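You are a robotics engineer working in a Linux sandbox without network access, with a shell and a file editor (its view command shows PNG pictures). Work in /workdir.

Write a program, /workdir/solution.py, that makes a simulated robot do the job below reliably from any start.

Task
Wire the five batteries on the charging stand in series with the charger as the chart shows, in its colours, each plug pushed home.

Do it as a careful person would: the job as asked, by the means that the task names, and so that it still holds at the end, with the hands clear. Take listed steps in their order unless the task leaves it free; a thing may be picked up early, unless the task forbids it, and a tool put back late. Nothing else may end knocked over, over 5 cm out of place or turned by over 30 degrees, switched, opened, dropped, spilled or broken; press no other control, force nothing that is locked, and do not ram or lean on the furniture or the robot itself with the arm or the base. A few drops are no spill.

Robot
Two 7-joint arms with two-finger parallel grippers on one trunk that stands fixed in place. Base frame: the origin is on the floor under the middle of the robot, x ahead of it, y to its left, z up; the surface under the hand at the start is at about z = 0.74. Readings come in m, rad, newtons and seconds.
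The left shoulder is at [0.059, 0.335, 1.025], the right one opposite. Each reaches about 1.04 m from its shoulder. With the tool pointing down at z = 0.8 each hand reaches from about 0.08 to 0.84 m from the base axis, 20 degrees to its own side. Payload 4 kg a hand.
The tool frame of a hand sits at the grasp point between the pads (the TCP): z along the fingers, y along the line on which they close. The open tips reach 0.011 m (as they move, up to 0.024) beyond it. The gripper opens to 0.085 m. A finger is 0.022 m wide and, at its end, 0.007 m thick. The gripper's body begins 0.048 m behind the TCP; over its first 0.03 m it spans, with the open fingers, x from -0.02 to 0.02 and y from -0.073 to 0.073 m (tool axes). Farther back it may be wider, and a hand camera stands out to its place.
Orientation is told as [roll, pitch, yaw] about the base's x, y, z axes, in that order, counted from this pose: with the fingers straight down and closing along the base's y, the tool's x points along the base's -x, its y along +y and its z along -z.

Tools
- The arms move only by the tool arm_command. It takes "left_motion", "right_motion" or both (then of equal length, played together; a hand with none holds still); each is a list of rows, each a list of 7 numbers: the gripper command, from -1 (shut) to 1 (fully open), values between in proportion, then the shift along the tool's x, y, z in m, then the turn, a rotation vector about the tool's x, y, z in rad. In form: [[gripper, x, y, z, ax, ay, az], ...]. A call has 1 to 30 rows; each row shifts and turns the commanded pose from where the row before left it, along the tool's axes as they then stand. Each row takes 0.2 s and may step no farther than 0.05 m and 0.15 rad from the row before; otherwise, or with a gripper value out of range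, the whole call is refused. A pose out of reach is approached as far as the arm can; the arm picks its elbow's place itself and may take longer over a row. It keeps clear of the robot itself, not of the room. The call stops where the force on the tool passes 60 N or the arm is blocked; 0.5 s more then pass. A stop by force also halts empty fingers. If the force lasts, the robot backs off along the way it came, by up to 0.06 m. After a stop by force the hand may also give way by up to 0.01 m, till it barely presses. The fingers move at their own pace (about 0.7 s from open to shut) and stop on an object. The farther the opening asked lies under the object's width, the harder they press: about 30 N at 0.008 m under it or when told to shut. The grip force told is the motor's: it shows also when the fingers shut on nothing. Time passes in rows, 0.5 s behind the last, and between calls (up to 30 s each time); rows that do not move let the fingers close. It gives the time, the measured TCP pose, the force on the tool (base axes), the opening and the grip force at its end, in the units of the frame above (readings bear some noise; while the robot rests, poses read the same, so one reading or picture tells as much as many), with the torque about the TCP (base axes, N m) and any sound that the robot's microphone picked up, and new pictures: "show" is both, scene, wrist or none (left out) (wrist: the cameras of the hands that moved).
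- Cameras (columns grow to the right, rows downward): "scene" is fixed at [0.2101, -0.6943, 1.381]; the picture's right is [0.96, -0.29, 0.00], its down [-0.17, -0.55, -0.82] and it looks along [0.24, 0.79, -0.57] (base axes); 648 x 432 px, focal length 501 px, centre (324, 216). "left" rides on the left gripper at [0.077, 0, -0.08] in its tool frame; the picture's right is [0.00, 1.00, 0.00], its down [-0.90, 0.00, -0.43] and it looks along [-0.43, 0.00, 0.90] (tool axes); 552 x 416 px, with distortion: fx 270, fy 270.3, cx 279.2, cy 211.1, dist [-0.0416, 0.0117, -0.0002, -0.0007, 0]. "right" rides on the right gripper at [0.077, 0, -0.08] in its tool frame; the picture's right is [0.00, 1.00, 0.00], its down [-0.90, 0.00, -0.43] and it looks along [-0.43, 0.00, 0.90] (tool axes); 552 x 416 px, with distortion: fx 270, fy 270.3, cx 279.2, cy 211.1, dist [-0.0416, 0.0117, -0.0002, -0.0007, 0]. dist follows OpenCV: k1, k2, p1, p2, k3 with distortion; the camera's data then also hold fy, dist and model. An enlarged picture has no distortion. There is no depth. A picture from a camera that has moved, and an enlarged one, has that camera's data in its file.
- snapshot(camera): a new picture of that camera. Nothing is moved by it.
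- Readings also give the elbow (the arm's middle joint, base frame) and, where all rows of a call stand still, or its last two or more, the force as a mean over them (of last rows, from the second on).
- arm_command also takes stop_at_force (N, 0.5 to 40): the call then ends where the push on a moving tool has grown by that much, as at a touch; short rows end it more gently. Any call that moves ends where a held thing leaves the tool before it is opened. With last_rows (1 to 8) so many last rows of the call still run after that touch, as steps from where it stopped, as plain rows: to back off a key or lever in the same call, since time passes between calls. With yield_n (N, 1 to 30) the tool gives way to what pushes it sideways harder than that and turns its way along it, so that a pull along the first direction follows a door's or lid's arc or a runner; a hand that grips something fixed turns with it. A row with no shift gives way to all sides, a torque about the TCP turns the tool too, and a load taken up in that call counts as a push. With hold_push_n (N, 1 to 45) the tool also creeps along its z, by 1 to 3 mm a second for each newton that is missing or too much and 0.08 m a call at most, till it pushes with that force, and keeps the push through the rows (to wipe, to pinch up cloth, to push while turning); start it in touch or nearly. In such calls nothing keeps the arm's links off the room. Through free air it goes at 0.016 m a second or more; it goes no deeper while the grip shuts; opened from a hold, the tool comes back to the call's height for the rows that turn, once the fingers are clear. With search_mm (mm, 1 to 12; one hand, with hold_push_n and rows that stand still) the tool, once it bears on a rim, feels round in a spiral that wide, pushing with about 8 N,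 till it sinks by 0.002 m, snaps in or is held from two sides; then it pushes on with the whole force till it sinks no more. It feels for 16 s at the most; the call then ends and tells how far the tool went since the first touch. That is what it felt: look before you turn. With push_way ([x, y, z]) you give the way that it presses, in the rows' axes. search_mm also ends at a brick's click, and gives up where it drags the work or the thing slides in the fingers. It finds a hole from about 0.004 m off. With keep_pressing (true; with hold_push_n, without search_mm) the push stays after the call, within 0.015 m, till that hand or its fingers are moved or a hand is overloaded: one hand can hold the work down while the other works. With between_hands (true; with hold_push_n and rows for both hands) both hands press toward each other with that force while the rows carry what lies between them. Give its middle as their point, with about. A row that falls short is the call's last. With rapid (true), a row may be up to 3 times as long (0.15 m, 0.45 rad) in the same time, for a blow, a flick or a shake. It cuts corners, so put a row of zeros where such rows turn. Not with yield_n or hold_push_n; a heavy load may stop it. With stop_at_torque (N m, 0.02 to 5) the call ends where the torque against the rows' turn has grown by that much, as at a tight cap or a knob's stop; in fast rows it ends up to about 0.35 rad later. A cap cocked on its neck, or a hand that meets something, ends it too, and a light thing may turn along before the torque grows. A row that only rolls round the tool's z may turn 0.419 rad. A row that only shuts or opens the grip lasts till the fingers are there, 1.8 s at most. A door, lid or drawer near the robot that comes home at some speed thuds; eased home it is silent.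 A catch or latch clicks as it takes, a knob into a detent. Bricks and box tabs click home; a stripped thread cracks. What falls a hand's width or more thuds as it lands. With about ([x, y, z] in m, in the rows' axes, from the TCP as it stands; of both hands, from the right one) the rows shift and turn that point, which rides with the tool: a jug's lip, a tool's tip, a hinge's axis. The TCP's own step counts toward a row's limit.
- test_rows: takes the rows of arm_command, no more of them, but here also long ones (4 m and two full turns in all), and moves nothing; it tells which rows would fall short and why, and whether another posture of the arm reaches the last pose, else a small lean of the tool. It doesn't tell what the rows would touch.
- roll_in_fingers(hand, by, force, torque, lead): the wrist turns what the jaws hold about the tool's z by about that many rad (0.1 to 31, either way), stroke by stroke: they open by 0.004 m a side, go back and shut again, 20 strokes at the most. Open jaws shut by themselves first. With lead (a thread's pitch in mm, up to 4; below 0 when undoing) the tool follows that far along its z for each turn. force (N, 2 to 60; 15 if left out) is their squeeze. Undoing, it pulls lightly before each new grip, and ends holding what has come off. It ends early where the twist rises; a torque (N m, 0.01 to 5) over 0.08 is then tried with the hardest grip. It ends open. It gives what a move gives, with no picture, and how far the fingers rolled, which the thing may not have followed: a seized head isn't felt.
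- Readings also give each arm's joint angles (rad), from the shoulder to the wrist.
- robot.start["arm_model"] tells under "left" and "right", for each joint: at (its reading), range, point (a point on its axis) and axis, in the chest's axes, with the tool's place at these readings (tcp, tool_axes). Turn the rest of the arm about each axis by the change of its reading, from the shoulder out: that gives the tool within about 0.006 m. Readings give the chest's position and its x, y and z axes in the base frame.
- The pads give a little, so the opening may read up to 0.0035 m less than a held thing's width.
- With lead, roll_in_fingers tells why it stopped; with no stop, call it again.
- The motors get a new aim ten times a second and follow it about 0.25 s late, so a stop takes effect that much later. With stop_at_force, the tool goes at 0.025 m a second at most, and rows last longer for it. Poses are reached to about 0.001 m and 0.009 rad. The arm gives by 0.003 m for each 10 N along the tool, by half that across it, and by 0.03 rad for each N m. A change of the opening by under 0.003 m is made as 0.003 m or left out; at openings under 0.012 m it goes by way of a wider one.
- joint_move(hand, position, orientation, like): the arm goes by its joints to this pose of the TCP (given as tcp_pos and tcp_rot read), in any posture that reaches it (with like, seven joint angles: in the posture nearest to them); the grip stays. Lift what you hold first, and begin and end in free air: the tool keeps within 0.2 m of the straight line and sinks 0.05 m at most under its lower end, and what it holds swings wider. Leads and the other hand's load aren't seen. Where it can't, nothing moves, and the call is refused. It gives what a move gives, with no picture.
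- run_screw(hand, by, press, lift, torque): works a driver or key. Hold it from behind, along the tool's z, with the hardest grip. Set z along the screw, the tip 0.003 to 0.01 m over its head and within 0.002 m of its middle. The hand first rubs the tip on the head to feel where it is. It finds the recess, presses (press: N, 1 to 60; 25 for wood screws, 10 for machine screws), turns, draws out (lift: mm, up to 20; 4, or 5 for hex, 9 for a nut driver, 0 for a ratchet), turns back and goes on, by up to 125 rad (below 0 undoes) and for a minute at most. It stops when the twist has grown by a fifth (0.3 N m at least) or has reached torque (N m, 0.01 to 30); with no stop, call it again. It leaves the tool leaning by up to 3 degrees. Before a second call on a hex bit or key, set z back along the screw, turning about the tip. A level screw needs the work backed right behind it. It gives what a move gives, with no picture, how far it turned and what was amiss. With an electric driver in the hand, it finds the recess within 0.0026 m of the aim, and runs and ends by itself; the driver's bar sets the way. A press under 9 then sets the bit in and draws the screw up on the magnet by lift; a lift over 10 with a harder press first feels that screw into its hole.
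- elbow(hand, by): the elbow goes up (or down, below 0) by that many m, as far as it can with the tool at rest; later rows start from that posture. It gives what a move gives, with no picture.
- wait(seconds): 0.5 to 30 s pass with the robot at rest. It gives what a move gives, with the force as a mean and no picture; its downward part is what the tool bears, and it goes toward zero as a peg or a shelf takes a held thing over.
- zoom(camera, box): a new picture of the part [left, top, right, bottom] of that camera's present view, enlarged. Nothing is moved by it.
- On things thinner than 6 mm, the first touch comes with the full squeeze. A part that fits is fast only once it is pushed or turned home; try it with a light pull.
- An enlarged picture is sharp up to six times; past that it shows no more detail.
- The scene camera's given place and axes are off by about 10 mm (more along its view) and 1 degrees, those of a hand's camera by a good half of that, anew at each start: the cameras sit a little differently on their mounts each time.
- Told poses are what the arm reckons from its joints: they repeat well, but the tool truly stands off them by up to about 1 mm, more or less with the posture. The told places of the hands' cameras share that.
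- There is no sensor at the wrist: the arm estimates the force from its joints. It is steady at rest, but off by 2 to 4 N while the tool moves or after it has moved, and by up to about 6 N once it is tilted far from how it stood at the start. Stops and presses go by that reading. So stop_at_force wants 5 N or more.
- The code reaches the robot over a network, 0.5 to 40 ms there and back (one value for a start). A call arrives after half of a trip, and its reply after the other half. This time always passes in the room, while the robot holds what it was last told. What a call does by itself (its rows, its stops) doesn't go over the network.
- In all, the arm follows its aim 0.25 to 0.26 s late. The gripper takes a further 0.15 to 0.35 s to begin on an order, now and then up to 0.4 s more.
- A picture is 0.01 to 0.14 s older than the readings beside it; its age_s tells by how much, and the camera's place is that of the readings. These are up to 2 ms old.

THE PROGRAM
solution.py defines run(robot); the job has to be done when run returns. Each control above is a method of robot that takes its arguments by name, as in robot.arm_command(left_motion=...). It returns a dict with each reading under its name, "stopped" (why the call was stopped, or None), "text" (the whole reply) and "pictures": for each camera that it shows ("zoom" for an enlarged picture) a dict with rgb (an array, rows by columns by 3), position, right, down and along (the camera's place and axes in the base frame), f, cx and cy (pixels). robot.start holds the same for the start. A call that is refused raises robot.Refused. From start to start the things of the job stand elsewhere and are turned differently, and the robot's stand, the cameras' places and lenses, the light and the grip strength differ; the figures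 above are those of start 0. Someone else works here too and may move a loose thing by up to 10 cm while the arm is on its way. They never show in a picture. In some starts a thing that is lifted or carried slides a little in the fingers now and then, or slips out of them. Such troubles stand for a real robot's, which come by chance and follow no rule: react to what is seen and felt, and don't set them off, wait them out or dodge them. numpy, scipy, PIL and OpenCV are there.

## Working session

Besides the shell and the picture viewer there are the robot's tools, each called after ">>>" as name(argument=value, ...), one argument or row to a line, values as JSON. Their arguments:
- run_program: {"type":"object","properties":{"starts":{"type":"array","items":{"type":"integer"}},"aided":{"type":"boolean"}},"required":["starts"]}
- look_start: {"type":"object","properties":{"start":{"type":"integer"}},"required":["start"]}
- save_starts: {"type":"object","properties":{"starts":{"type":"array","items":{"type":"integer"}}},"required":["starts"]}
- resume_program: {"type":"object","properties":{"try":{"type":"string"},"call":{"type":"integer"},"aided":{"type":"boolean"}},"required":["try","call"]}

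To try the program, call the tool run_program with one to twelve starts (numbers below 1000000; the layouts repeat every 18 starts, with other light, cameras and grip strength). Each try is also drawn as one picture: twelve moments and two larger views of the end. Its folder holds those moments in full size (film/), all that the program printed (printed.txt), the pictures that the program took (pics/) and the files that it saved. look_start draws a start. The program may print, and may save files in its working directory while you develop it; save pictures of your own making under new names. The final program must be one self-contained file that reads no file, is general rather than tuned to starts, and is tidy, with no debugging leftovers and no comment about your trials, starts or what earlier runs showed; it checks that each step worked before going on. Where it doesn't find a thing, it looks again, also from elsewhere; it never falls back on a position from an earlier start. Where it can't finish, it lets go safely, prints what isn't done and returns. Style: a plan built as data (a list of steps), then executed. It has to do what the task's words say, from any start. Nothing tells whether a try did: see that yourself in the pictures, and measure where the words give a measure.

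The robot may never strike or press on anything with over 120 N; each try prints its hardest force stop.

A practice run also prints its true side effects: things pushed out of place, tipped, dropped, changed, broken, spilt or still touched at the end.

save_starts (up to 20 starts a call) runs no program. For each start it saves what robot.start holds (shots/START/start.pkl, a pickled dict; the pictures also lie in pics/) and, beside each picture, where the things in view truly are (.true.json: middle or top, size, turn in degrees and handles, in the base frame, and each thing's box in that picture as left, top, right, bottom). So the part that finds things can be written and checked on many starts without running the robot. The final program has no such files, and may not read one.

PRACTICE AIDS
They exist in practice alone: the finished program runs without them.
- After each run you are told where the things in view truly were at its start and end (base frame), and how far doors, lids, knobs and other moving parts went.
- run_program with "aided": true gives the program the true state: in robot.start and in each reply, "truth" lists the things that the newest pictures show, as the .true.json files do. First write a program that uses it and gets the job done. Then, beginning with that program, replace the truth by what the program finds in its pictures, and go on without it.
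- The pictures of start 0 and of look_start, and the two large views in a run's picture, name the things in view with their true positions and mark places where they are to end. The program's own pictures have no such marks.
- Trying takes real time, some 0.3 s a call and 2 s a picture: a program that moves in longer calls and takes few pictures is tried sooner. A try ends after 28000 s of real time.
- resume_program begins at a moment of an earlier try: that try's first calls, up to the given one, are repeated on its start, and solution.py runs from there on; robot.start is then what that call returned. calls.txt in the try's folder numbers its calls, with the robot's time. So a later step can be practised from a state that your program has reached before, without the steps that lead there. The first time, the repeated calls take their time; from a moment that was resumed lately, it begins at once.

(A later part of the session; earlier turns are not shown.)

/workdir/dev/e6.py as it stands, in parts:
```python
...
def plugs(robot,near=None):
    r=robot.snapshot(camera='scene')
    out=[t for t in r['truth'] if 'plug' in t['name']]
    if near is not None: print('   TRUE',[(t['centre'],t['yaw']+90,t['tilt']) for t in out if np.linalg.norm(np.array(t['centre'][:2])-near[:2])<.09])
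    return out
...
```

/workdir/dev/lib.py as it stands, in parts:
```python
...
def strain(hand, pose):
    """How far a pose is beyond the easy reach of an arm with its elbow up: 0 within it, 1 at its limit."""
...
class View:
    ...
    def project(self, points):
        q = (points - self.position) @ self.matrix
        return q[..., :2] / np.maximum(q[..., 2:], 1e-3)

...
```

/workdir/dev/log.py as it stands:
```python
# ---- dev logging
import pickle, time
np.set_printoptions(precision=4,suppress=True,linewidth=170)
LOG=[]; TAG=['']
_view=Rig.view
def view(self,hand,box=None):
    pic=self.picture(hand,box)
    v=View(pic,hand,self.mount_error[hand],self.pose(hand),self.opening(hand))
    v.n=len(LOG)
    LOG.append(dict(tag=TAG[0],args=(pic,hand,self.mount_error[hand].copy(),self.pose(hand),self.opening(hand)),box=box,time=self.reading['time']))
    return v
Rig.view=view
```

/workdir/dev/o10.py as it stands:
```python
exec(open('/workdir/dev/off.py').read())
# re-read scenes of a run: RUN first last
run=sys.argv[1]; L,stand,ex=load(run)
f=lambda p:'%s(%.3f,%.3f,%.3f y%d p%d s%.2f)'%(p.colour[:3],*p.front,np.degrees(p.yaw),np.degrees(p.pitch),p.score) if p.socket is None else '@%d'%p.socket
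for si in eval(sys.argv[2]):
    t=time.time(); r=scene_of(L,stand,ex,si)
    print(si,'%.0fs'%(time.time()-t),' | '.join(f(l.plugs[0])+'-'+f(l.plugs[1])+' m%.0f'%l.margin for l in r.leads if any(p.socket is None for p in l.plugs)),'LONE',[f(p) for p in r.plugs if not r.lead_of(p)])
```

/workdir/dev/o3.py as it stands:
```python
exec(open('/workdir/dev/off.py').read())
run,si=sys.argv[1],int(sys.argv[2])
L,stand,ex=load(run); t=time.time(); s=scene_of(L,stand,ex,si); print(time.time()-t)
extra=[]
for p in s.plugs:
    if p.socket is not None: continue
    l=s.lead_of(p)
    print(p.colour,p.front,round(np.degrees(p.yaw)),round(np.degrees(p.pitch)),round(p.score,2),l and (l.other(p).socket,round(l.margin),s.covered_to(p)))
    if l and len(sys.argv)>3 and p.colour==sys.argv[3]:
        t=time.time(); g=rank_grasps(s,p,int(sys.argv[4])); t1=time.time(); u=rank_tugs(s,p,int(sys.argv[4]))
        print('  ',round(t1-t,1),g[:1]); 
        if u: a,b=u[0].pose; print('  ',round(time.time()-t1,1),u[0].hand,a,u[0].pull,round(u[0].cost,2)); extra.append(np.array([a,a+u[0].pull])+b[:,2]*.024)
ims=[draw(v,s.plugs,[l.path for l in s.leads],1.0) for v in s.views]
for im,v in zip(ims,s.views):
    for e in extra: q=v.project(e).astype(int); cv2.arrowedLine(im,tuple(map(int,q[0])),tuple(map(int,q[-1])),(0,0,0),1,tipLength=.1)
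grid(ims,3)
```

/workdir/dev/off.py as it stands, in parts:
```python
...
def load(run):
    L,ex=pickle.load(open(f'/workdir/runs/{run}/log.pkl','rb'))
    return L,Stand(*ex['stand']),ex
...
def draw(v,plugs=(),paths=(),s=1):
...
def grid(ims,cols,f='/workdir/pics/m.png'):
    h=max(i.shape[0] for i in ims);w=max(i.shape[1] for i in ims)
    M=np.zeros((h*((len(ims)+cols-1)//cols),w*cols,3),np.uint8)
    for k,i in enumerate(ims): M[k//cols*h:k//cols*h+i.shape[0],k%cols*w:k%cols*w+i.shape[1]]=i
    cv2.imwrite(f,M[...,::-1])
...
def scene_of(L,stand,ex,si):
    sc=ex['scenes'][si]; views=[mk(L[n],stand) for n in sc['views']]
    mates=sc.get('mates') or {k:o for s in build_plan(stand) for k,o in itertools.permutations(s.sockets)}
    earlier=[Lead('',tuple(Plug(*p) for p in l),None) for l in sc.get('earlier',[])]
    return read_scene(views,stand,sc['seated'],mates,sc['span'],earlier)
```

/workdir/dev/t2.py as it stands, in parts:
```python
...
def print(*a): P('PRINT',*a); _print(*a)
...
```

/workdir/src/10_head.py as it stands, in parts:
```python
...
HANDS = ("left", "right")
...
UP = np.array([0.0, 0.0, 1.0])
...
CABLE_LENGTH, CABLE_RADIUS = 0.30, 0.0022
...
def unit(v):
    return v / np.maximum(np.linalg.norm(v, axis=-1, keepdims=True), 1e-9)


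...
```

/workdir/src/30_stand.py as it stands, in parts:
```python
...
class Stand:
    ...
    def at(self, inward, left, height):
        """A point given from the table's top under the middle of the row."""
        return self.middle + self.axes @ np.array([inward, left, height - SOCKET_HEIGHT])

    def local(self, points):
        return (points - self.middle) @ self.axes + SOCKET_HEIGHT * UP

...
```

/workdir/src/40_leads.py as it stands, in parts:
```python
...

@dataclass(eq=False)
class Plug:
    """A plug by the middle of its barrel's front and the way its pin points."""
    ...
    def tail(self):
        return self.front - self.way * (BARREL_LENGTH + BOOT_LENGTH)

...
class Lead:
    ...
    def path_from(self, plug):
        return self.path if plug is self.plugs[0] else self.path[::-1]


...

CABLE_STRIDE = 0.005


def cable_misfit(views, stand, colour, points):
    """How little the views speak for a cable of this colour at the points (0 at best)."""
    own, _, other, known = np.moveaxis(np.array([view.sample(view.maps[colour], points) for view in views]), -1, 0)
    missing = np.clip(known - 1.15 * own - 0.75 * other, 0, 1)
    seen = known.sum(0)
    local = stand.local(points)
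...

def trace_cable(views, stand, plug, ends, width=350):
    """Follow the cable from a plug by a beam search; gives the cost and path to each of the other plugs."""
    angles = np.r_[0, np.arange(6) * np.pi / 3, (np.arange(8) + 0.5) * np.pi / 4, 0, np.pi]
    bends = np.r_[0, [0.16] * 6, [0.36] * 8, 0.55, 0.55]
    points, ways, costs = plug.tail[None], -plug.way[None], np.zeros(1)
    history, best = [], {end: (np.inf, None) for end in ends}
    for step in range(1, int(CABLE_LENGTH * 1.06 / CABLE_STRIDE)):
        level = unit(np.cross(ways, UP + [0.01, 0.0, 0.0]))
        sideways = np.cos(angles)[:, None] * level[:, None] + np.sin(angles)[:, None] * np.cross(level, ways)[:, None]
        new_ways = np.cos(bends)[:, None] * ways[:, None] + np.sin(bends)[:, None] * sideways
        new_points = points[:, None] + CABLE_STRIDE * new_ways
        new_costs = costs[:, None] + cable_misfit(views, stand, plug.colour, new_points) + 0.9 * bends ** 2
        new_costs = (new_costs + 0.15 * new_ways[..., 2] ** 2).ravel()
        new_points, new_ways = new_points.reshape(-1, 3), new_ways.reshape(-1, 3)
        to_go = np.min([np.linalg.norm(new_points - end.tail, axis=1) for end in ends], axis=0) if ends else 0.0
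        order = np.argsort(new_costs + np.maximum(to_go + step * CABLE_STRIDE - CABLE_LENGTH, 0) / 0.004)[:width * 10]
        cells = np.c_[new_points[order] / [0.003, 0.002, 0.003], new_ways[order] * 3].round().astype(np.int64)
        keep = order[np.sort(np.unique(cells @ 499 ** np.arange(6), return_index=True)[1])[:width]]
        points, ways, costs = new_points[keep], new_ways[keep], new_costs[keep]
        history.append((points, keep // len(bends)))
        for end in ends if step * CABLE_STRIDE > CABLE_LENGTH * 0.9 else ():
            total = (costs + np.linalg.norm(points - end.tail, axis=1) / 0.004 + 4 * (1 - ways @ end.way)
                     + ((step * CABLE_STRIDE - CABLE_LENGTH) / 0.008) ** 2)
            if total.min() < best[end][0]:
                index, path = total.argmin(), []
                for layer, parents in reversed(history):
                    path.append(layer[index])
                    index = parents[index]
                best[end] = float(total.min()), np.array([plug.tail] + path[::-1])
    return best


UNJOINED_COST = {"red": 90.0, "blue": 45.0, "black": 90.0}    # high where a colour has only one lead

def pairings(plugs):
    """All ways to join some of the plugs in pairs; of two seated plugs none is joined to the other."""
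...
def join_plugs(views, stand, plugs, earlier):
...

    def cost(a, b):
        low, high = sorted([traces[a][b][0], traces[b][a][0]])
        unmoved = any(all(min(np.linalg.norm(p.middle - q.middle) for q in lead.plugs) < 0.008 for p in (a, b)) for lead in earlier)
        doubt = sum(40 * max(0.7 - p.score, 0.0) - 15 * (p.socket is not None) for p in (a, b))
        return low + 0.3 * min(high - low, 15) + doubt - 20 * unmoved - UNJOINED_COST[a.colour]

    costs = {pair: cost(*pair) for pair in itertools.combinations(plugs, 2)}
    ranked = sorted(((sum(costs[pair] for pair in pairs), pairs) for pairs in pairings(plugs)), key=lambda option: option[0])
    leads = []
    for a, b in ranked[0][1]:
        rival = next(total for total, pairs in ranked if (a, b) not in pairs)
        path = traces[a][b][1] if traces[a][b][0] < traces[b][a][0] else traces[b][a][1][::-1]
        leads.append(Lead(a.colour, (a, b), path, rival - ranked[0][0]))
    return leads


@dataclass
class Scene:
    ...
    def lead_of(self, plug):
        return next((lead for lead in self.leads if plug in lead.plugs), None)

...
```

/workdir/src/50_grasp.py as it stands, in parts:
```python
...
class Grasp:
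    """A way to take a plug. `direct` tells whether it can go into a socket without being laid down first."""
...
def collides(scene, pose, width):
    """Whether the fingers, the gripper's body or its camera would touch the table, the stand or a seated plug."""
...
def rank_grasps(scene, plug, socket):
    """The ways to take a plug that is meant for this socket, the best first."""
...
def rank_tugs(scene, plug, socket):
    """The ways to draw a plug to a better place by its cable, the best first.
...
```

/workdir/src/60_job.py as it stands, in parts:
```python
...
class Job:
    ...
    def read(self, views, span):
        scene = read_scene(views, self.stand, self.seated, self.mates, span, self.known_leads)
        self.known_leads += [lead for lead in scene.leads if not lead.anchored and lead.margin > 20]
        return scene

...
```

View /workdir/pics/m.png

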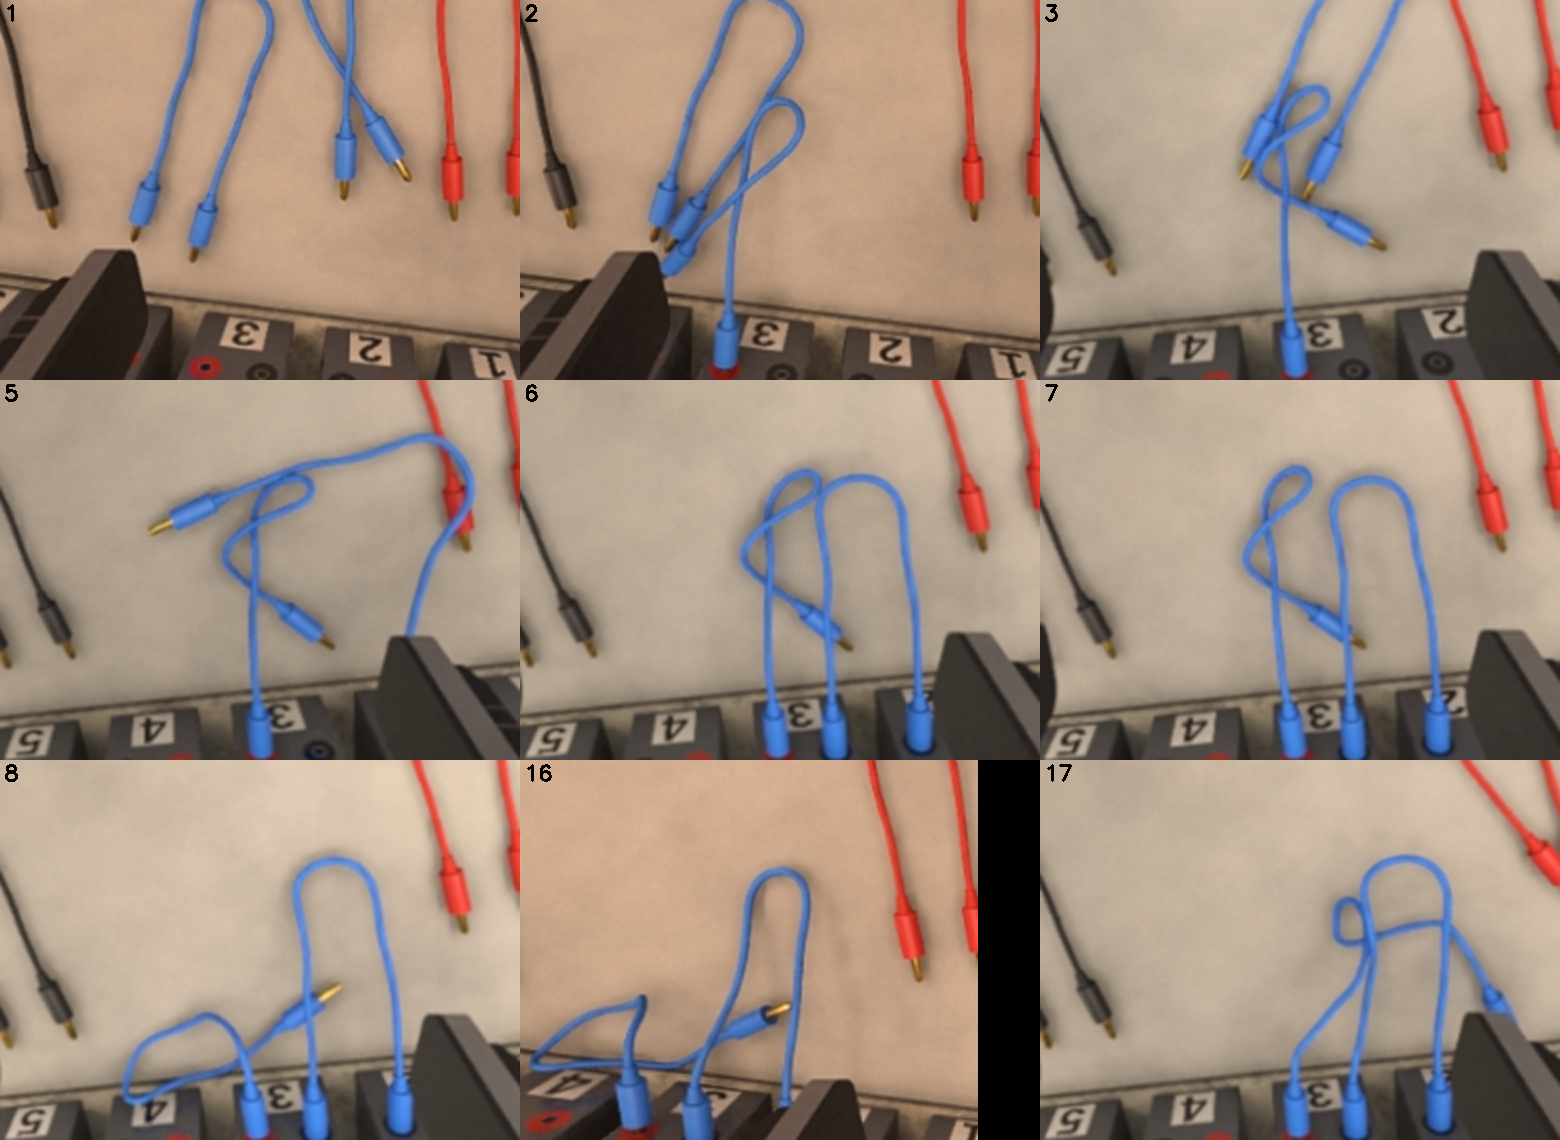

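```bash
cd /workdir && cat > dev/o11.py <<'E'
exec(open('/workdir/dev/off.py').read())
run,si,col=sys.argv[1],int(sys.argv[2]),sys.argv[3]
L,stand,ex=load(run); s=scene_of(L,stand,ex,si)
ps=[p for p in s.plugs if p.colour==col and abs(stand.local(p.front)[1]-float(sys.argv[4]))<.15]
T={p:trace_cable(s.views,stand,p,[q for q in ps if q is not p]) for p in ps}
for i,p in enumerate(ps): print(i,p.front,p.socket,round(p.score,2),['%.0f'%T[p][q][0] if q is not p else '-' for q in ps])
ims=[]
for i,j in itertools.combinations(range(len(ps)),2):
    a,b=ps[i],ps[j]; c,path=min(T[a][b],T[b][a],key=lambda t:t[0])
    if c<60:
      for v in s.views[:2]:
        u,w=v.project(stand.at(-.12,float(sys.argv[4]),0)).astype(int)
        im=draw(v,[a,b],[path],2)[max(2*w-200,0):2*w+200,max(2*u-120,0):2*u+120].copy(); cv2.putText(im,'%d-%d %.0f n%d'%(i,j,c,len(path)),(4,20),0,.6,(0,0,0),2); ims.append(im)
grid(ims,6)
E
python3 dev/o11.py 011_start2 4 blue 0.0
```

```text
0 [ 0.5294 -0.0706  0.747 ] None 0.83 ['-', '25', '17', '51']
1 [ 0.4804 -0.1005  0.7471] None 0.8 ['20', '-', '2', '34']
2 [ 0.4596 -0.1384  0.7469] None 0.61 ['15', '2', '-', '31']
3 [ 0.5902 -0.1279  0.8019] 6 1.0 ['39', '25', '17', '-']
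```

View /workdir/pics/m.png

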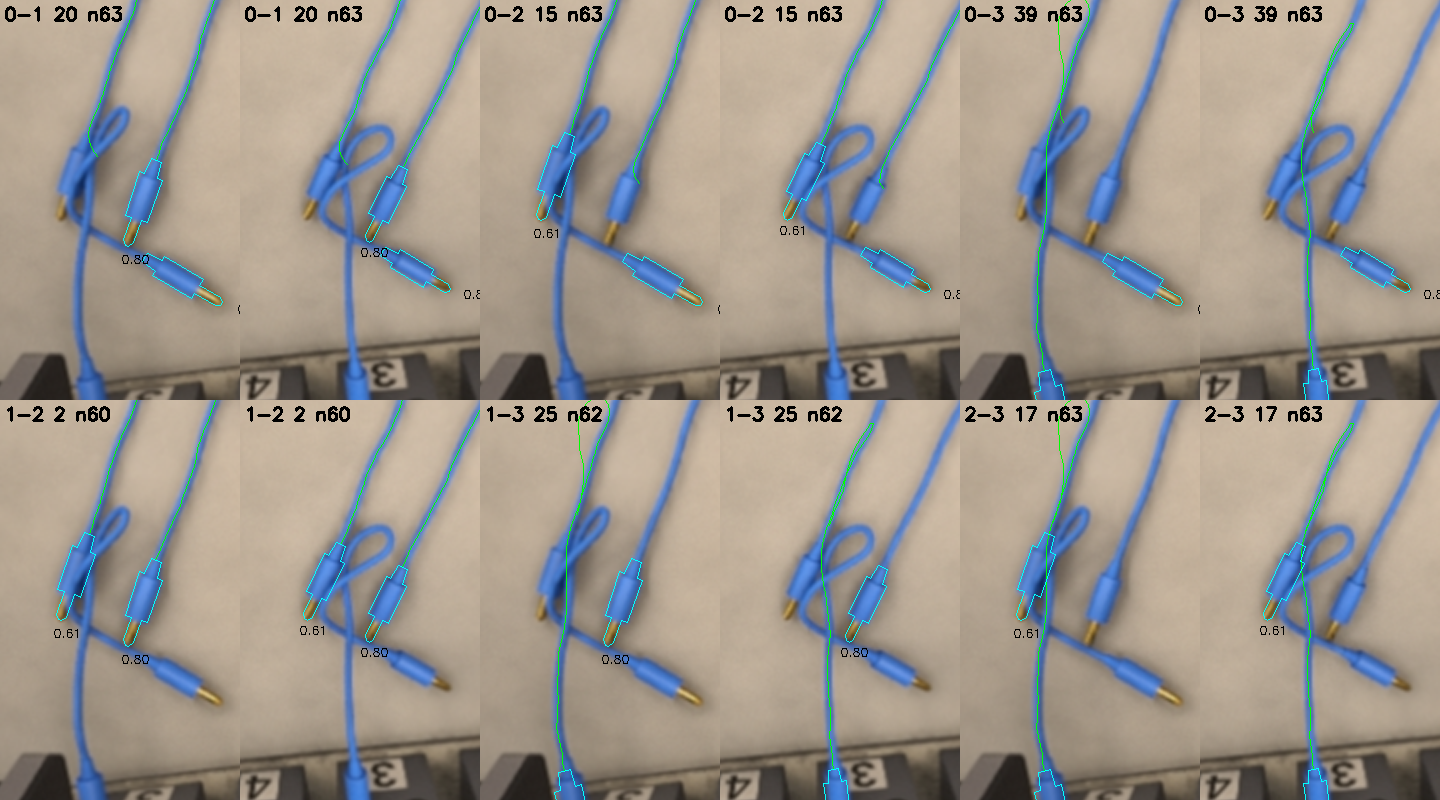

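```bash
cd /workdir && python3 - <<'E'
def sub(f,a,b):
    s=open(f).read(); assert s.count(a)==1,(f,a,s.count(a)); open(f,'w').write(s.replace(a,b))
Ld='src/40_leads.py'
sub(Ld,'''        to_go = np.min([np.linalg.norm(new_points - end.tail, axis=1) for end in ends], axis=0) if ends else 0.0
        order = np.argsort(new_costs + np.maximum(to_go + step * CABLE_STRIDE - CABLE_LENGTH, 0) / 0.004)[:width * 10]
        cells = np.c_[new_points[order] / [0.003, 0.002, 0.003], new_ways[order] * 3].round().astype(np.int64)
        keep = order[np.sort(np.unique(cells @ 499 ** np.arange(6), return_index=True)[1])[:width]]
''','''        to_go = np.min([np.linalg.norm(new_points - end.tail, axis=1) for end in ends], axis=0)
        keep = spread_out(new_points, new_ways, new_costs + np.maximum(to_go + step * CABLE_STRIDE - CABLE_LENGTH, 0) / 0.004)[:width]
''')
sub(Ld,'''def trace_cable(''','''def spread_out(points, ways, costs):
    """The indices of a search's states, the cheapest first, without doubles and with those in a crowd put back."""
    def cells(index, size, turns):
        return np.c_[points[index] / size, ways[index] * turns].round().astype(np.int64) @ 499 ** np.arange(6)

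    order = np.argsort(costs)[:len(costs) * 2 // 3 + 1]
    order = order[np.sort(np.unique(cells(order, [0.003, 0.002, 0.003], 3), return_index=True)[1])]
    coarse = cells(order, 0.015, 0.8)
    grouped = np.argsort(coarse, kind="stable")
    crowd = np.arange(len(order)) - np.searchsorted(coarse[grouped], coarse[grouped])
    return order[grouped][np.argsort(costs[order[grouped]] + 0.12 * crowd)]


def trace_cable(''')
sub(Ld,'''            total = (costs + np.linalg.norm(points - end.tail, axis=1) / 0.004 + 4 * (1 - ways @ end.way)
                     + ((step * CABLE_STRIDE - CABLE_LENGTH) / 0.008) ** 2)
''','''            short = np.linalg.norm(points - end.tail, axis=1)
            total = (costs + short / 0.004 + np.minimum(short / 0.008, 6) ** 2 + 4 * (1 - ways @ end.way)
                     + ((step * CABLE_STRIDE - CABLE_LENGTH) / 0.008) ** 2)
''')
E
time python3 dev/o11.py 011_start2 4 blue 0.0 & python3 dev/o10.py 011_start2 "[2,3,5,6]"; wait
```

```text
0 [ 0.5294 -0.0706  0.747 ] None 0.83 ['-', '16', '13', '77']
1 [ 0.4804 -0.1005  0.7471] None 0.8 ['56', '-', '2', '70']
2 [ 0.4596 -0.1384  0.7469] None 0.61 ['48', '2', '-', '67']
3 [ 0.5902 -0.1279  0.8019] 6 1.0 ['5', '37', '16', '-']
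2 10s red(0.463,0.056,0.747 y14 p0 s0.92)-red(0.474,0.016,0.747 y13 p0 s0.90) m107 | @6-blu(0.560,-0.182,0.747 y-30 p-18 s0.73) m27 | blu(0.517,0.145,0.747 y-28 p0 s0.88)-blu(0.497,0.108,0.748 y-27 p0 s0.88) m38 | blu(0.524,-0.190,0.747 y-13 p0 s0.82)-blu(0.531,-0.177,0.747 y-27 p0 s0.49) m27 | bla(0.521,-0.251,0.747 y9 p0 s0.81)-bla(0.524,-0.297,0.746 y8 p0 s0.78) m105 LONE ['blu(0.492,0.099,0.787 y-16 p-36 s0.51)']
3 10s red(0.463,0.057,0.747 y15 p0 s0.87)-red(0.473,0.017,0.747 y14 p0 s0.85) m108 | @6-blu(0.529,-0.071,0.747 y49 p0 s0.79) m19 | blu(0.516,0.146,0.747 y-28 p0 s0.84)-blu(0.496,0.109,0.747 y-29 p0 s0.84) m57 | blu(0.480,-0.100,0.747 y-28 p0 s0.74)-blu(0.460,-0.138,0.747 y-30 p0 s0.57) m19 | blu(0.465,-0.405,0.746 y6 p0 s0.73)-blu(0.458,-0.440,0.748 y-31 p0 s0.68) m59 | bla(0.521,-0.250,0.746 y11 p0 s0.79)-bla(0.523,-0.297,0.746 y9 p0 s0.77) m108 LONE []
5 9s red(0.463,0.057,0.748 y15 p0 s0.86)-red(0.473,0.017,0.748 y14 p0 s0.68) m105 | blu(0.517,0.146,0.747 y-28 p0 s0.85)-blu(0.497,0.109,0.747 y-28 p0 s0.85) m54 | blu(0.445,-0.163,0.747 y-70 p0 s0.77)-blu(0.541,-0.078,0.747 y42 p0 s0.75) m27 | blu(0.466,-0.405,0.747 y6 p0 s0.74)-blu(0.458,-0.440,0.747 y-30 p0 s0.68) m58 | bla(0.521,-0.251,0.746 y11 p0 s0.80)-bla(0.523,-0.297,0.746 y10 p0 s0.77) m108 LONE []
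6 9s red(0.463,0.058,0.748 y15 p0 s0.86)-red(0.474,0.017,0.747 y14 p0 s0.85) m107 | @5-blu(0.543,-0.079,0.747 y38 p-3 s0.71) m48 | blu(0.497,0.110,0.747 y-26 p0 s0.84)-blu(0.517,0.146,0.747 y-28 p0 s0.84) m56 | blu(0.465,-0.404,0.747 y6 p0 s0.73)-blu(0.458,-0.440,0.747 y-30 p0 s0.68) m59 | bla(0.521,-0.250,0.746 y11 p0 s0.79)-bla(0.523,-0.297,0.746 y9 p0 s0.75) m108 LONE []
real	0m21.647s
user	0m18.326s
sys	0m2.766s
```

```bash
cd /workdir && python3 - <<'E'
exec(open('/workdir/dev/off.py').read())
L,stand,ex=load('011_start2'); s=scene_of(L,stand,ex,8)
p=[p for p in s.plugs if p.socket is None and abs(p.front[1]+.075)<.01][0]; l=s.lead_of(p); path=l.path_from(p)
print(len(rank_grasps(s,p,7)))
for k in range(3,len(path)-12,2):
    spot=Plug('',path[k]-.006*UP,unit(path[k-2]-path[k+2])); o=[]
    for hand,tilt,rev in itertools.product(HANDS,(0,.3,-.3),(0,1)):
        pose=Grasp(hand,tilt,rev,0).pose(stand,spot); o.append('C' if collides(s,pose,.018) else 's' if strain(hand,pose)>.9 else '.')
    print(k,stand.local(path[k]),np.round(spot.way,1),''.join(o))
for t in rank_tugs(s,p,7)[:3]: print(t.hand,stand.local(t.pose[0]),t.pull,t.cost)
E
```

```text
0
3 [-0.0296 -0.008   0.0081] [-0.6  0.8 -0.1] CCCCCCCCCCCC
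5 [-0.0238 -0.0161  0.0089] [-0.6  0.8 -0.1] CCCCCCCCCCCC
7 [-0.0177 -0.0239  0.0105] [-0.5  0.9 -0.1] CCCCCCCCCCCC
9 [-0.014  -0.0331  0.0114] [-0.3  1.  -0.2] CCCCCCCCCCCC
11 [-0.0127 -0.0427  0.0138] [-0.   1.  -0.3] CCCCCCCCCCCC
13 [-0.0137 -0.0519  0.0175] [ 0.2  0.9 -0.4] CCCCCCCCCCCC
15 [-0.0166 -0.0603  0.022 ] [ 0.2  0.9 -0.4] CCCCCCCCCCCC
17 [-0.0167 -0.0695  0.0255] [-0.1  1.  -0. ] CCCCCCCCCCCC
19 [-0.0143 -0.0786  0.0227] [-0.5  0.7  0.5] CCCCCCCCCCCC
21 [-0.0082 -0.0822  0.0162] [-0.5 -0.1  0.8] CCCCCCCCCCCC
23 [-0.0049 -0.0775  0.0082] [-0.2 -0.7  0.6] CCCCCCCCCCCC
25 [-0.0047 -0.0685  0.0043] [ 0.  -1.   0.3] CCCCCCCCCCCC
27 [-0.0052 -0.0586  0.0033] [ 0. -1.  0.] CCCCCCCCCCCC
29 [-0.0057 -0.0486  0.0036] [ 0.1 -1.  -0.1] CCCCCCCCCCCC
31 [-0.0069 -0.0388  0.0054] [ 0.3 -1.  -0.1] CCCCCCCCCCCC
33 [-0.0114 -0.0299  0.0058] [ 0.5 -0.8 -0. ] CCCCCCCCCCCC
35 [-0.0176 -0.022   0.0056] [ 0.6 -0.8  0. ] CCCCCCCCCCCC
37 [-0.0237 -0.0142  0.0054] [ 0.6 -0.8 -0. ] CCCCCCCCCCCC
39 [-0.0296 -0.0061  0.0059] [ 0.7 -0.7 -0.1] CCCCCCCCCCCC
41 [-0.0368  0.0006  0.007 ] [ 0.7 -0.6 -0.2] CCCCCCCCCCCC
43 [-0.0444  0.0066  0.0096] [ 0.8 -0.5 -0.3] CCCCCCCCCCCC
45 [-0.0525  0.0115  0.0128] [ 0.8 -0.4 -0.4] CCCCCCCCCCCC
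47 [-0.0605  0.0142  0.018 ] [ 0.7 -0.3 -0.6] .C..CC.C..CC
```

```bash
cd /workdir && python3 - <<'E'
Ld='src/40_leads.py'
s=open(Ld).read()
a=s.index('def trace_cable'); b=s.index('UNJOINED_COST =')
s=s[:a]+'''def trace_cable(views, stand, plug, ends, width=350):
    """Follow the cable from a plug by a beam search; gives the cost and path to each of the other plugs."""
    angles = np.r_[0, np.arange(6) * np.pi / 3, (np.arange(8) + 0.5) * np.pi / 4, 0, np.pi]
    bends = np.r_[0, [0.16] * 6, [0.36] * 8, 0.55, 0.55]
    paths, ways, costs = plug.tail[None, None], -plug.way[None], np.zeros(1)
    best = {end: (np.inf, None) for end in ends}
    for length in np.arange(CABLE_STRIDE, CABLE_LENGTH * 1.05, CABLE_STRIDE):
        level = unit(np.cross(ways, UP + [0.01, 0.0, 0.0]))
        sideways = np.cos(angles)[:, None] * level[:, None] + np.sin(angles)[:, None] * np.cross(level, ways)[:, None]
        ways = np.cos(bends)[:, None] * ways[:, None] + np.sin(bends)[:, None] * sideways
        points = paths[:, -1:] + CABLE_STRIDE * ways
        costs = costs[:, None] + cable_misfit(views, stand, plug.colour, points) + 0.9 * bends ** 2 + 0.15 * ways[..., 2] ** 2
        points, ways, costs = points.reshape(-1, 3), ways.reshape(-1, 3), costs.ravel()
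        to_go = np.min([np.linalg.norm(points - end.tail, axis=1) for end in ends], axis=0)
        keep = spread_out(points, ways, costs + np.maximum(to_go + length - CABLE_LENGTH, 0) / 0.004)[:width]
        points, ways, paths = points[keep], ways[keep], paths[keep // len(bends)]
        costs = costs[keep] + DOUBLING_COST * doubled(paths[:, :-4] - points[:, None]).any(1)
        paths = np.concatenate([paths, points[:, None]], axis=1)
        for end in ends if length > CABLE_LENGTH * 0.9 else ():
            short = np.linalg.norm(points - end.tail, axis=1)
            total = (costs + short / 0.004 + np.minimum(short / 0.008, 6) ** 2 + 4 * (1 - ways @ end.way)
                     + ((length - CABLE_LENGTH) / 0.008) ** 2)
            if total.min() < best[end][0]:
                best[end] = float(total.min()), paths[total.argmin()]
    return best


'''+s[b:]
s=s.replace('''CABLE_STRIDE = 0.005
''','''CABLE_STRIDE = 0.005
DOUBLING_COST = 0.6


def doubled(offsets):
    """Whether points of cables so far apart would be seen as one."""
    return np.square(offsets) @ [1.0, 1.0, 0.25] < 0.004 ** 2
''')
a=s.index('    def cost(a, b):'); b=s.index('@dataclass\nclass Scene')
s=s[:a]+'''    def cost(a, b):
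        low, high = sorted([traces[a][b][0], traces[b][a][0]])
        unmoved = any(all(min(np.linalg.norm(p.middle - q.middle) for q in lead.plugs) < 0.008 for p in (a, b)) for lead in earlier)
        doubt = sum(40 * max(0.7 - p.score, 0.0) - 15 * (p.socket is not None) for p in (a, b))
        return low + 0.3 * min(high - low, 15) + doubt - 20 * unmoved - UNJOINED_COST[a.colour]

    costs = {pair: cost(*pair) for pair in itertools.combinations(plugs, 2)}
    paths = {(a, b): traces[a][b][1] if traces[a][b][0] < traces[b][a][0] else traces[b][a][1][::-1] for a, b in costs}
    shared = {(p, q): DOUBLING_COST * doubled(paths[p][:, None] - paths[q]).any(1).sum() for p, q in itertools.permutations(costs, 2)}
    ranked = sorted(((sum(costs[pair] for pair in pairs) + sum(shared[two] for two in itertools.combinations(pairs, 2)), pairs)
                     for pairs in pairings(plugs)), key=lambda option: option[0])
    least, best = ranked[0]
    return [Lead(pair[0].colour, pair, paths[pair], next(total for total, pairs in ranked if pair not in pairs) - least) for pair in best]


'''+s[b:]
open(Ld,'w').write(s)
E
python3 dev/o10.py 011_start2 "[2,3,4,5,8,21]" | sed 's/,0\.7[0-9]* y[-0-9]* p[-0-9]*//g' & python3 dev/o3.py 011_start2 8 blue 7 | grep -A2 "0.529\|0.53"; wait
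```

```text
   0.8 left [0.4149 0.1522 0.7651] [-0.037  -0.0153  0.    ] 0.97
black [ 0.5208 -0.2506  0.7462] 11 0 0.77 (None, 108, None)
blue [ 0.4656 -0.405   0.7465] 6 0 0.73 (None, 57, None)
--
   0.3 right [ 0.3678 -0.3917  0.7651] [ 0.037  -0.0153  0.    ] 0.79
blue [ 0.4578 -0.4396  0.7471] -30 0 0.67 (None, 57, None)
   0.1 [Grasp(hand='right', tilt=0.2, reverse=False, back=0.017, width=0.021, shift=-0.0015, direct=True, cost=np.float64(1.6061888924745489))]
   0.3 right [ 0.3527 -0.4189  0.7651] [ 0.037  -0.0153  0.    ] 1.06
blue [ 0.5294 -0.0749  0.7475] 123 0 0.66 (5, 48, None)
   0.1 []
black [ 0.5228 -0.2969  0.7462] 9 0 0.73 (None, 108, None)
2 7s red(0.463,0.056 s0.92)-red(0.474,0.016 s0.90) m107 | @6-blu(0.560,-0.182 s0.73) m40 | blu(0.517,0.145 s0.88)-blu(0.497,0.108 s0.88) m38 | blu(0.524,-0.190 s0.82)-blu(0.531,-0.177 s0.49) m35 | bla(0.521,-0.251 s0.81)-bla(0.524,-0.297 s0.78) m105 LONE ['blu(0.492,0.099 s0.51)']
3 8s red(0.463,0.057 s0.87)-red(0.473,0.017 s0.85) m108 | @6-blu(0.529,-0.071 s0.79) m31 | blu(0.516,0.146 s0.84)-blu(0.496,0.109 s0.84) m57 | blu(0.480,-0.100 s0.74)-blu(0.460,-0.138 s0.57) m31 | blu(0.465,-0.405 s0.73)-blu(0.458,-0.440 s0.68) m58 | bla(0.521,-0.250 s0.79)-bla(0.523,-0.297 s0.77) m108 LONE []
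4 10s red(0.463,0.057 s0.90)-red(0.473,0.016 s0.89) m108 | @6-blu(0.529,-0.071 s0.83) m39 | blu(0.517,0.146 s0.88)-blu(0.497,0.109 s0.88) m59 | blu(0.480,-0.100 s0.80)-blu(0.460,-0.138 s0.61) m39 | blu(0.466,-0.405 s0.78)-blu(0.457,-0.440 s0.69) m61 | bla(0.520,-0.251 s0.81)-bla(0.522,-0.297 s0.79) m108 LONE []
5 6s red(0.463,0.057 s0.86)-red(0.473,0.017 s0.68) m105 | blu(0.517,0.146 s0.85)-blu(0.497,0.109 s0.85) m54 | blu(0.445,-0.163 s0.77)-blu(0.541,-0.078 s0.75) m26 | blu(0.466,-0.405 s0.74)-blu(0.458,-0.440 s0.68) m58 | bla(0.521,-0.251 s0.80)-bla(0.523,-0.297 s0.77) m108 LONE []
8 6s red(0.463,0.058 s0.86)-red(0.474,0.017 s0.83) m107 | @5-blu(0.529,-0.075 s0.66) m48 | blu(0.517,0.146 s0.83)-blu(0.497,0.109 s0.83) m56 | blu(0.466,-0.405 s0.73)-blu(0.458,-0.440 s0.67) m57 | bla(0.521,-0.251 s0.77)-bla(0.523,-0.297 s0.73) m108 LONE []
21 4s @8-blu(0.487,-0.277 s0.74) m28 | bla(0.528,-0.267 s0.61)-bla(0.522,-0.251 s0.53) m76 LONE ['blu(0.545,-0.217,0.842 y-178 p3 s0.59)']
```

View /workdir/pics/m.png

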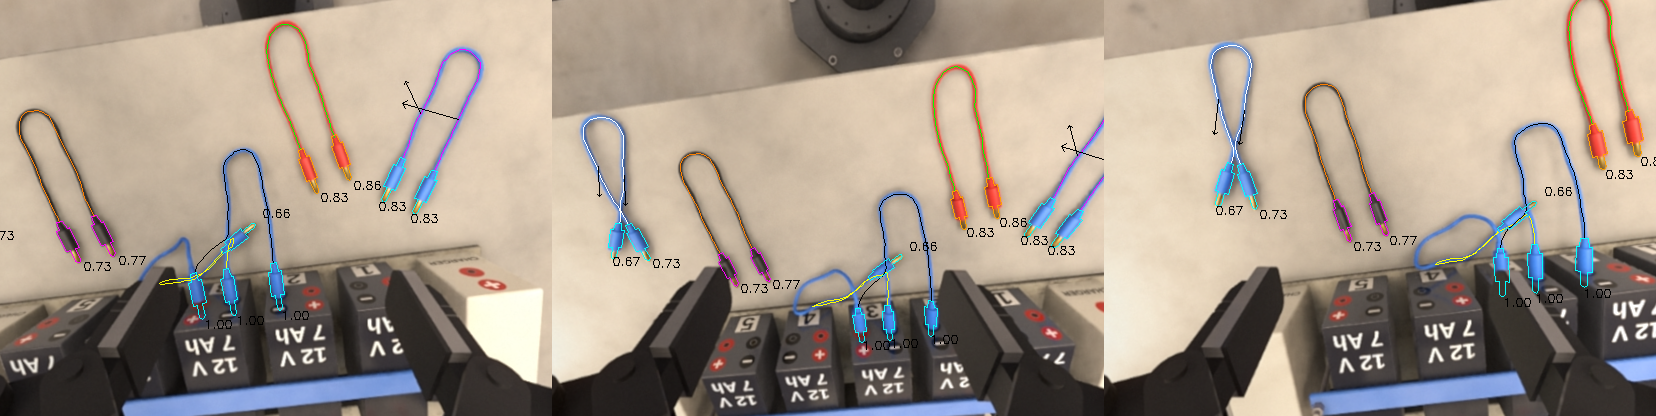

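```bash
cd /workdir && ls && wc -l src/*.py && cat dev/build.sh
```

```text
__pycache__
dev
pics
runs
shots
solution.py
src
start0
   90 src/10_head.py
  172 src/20_rig.py
  148 src/30_stand.py
  457 src/40_leads.py
  216 src/50_grasp.py
  396 src/60_job.py
 1479 total
#!/bin/bash
cd /workdir; cat src/*.py > dev/lib.py
if [ -n "$1" ]; then cat dev/lib.py dev/log.py dev/$1.py > solution.py; else cp dev/lib.py solution.py; fi
python3 -m py_compile solution.py
```

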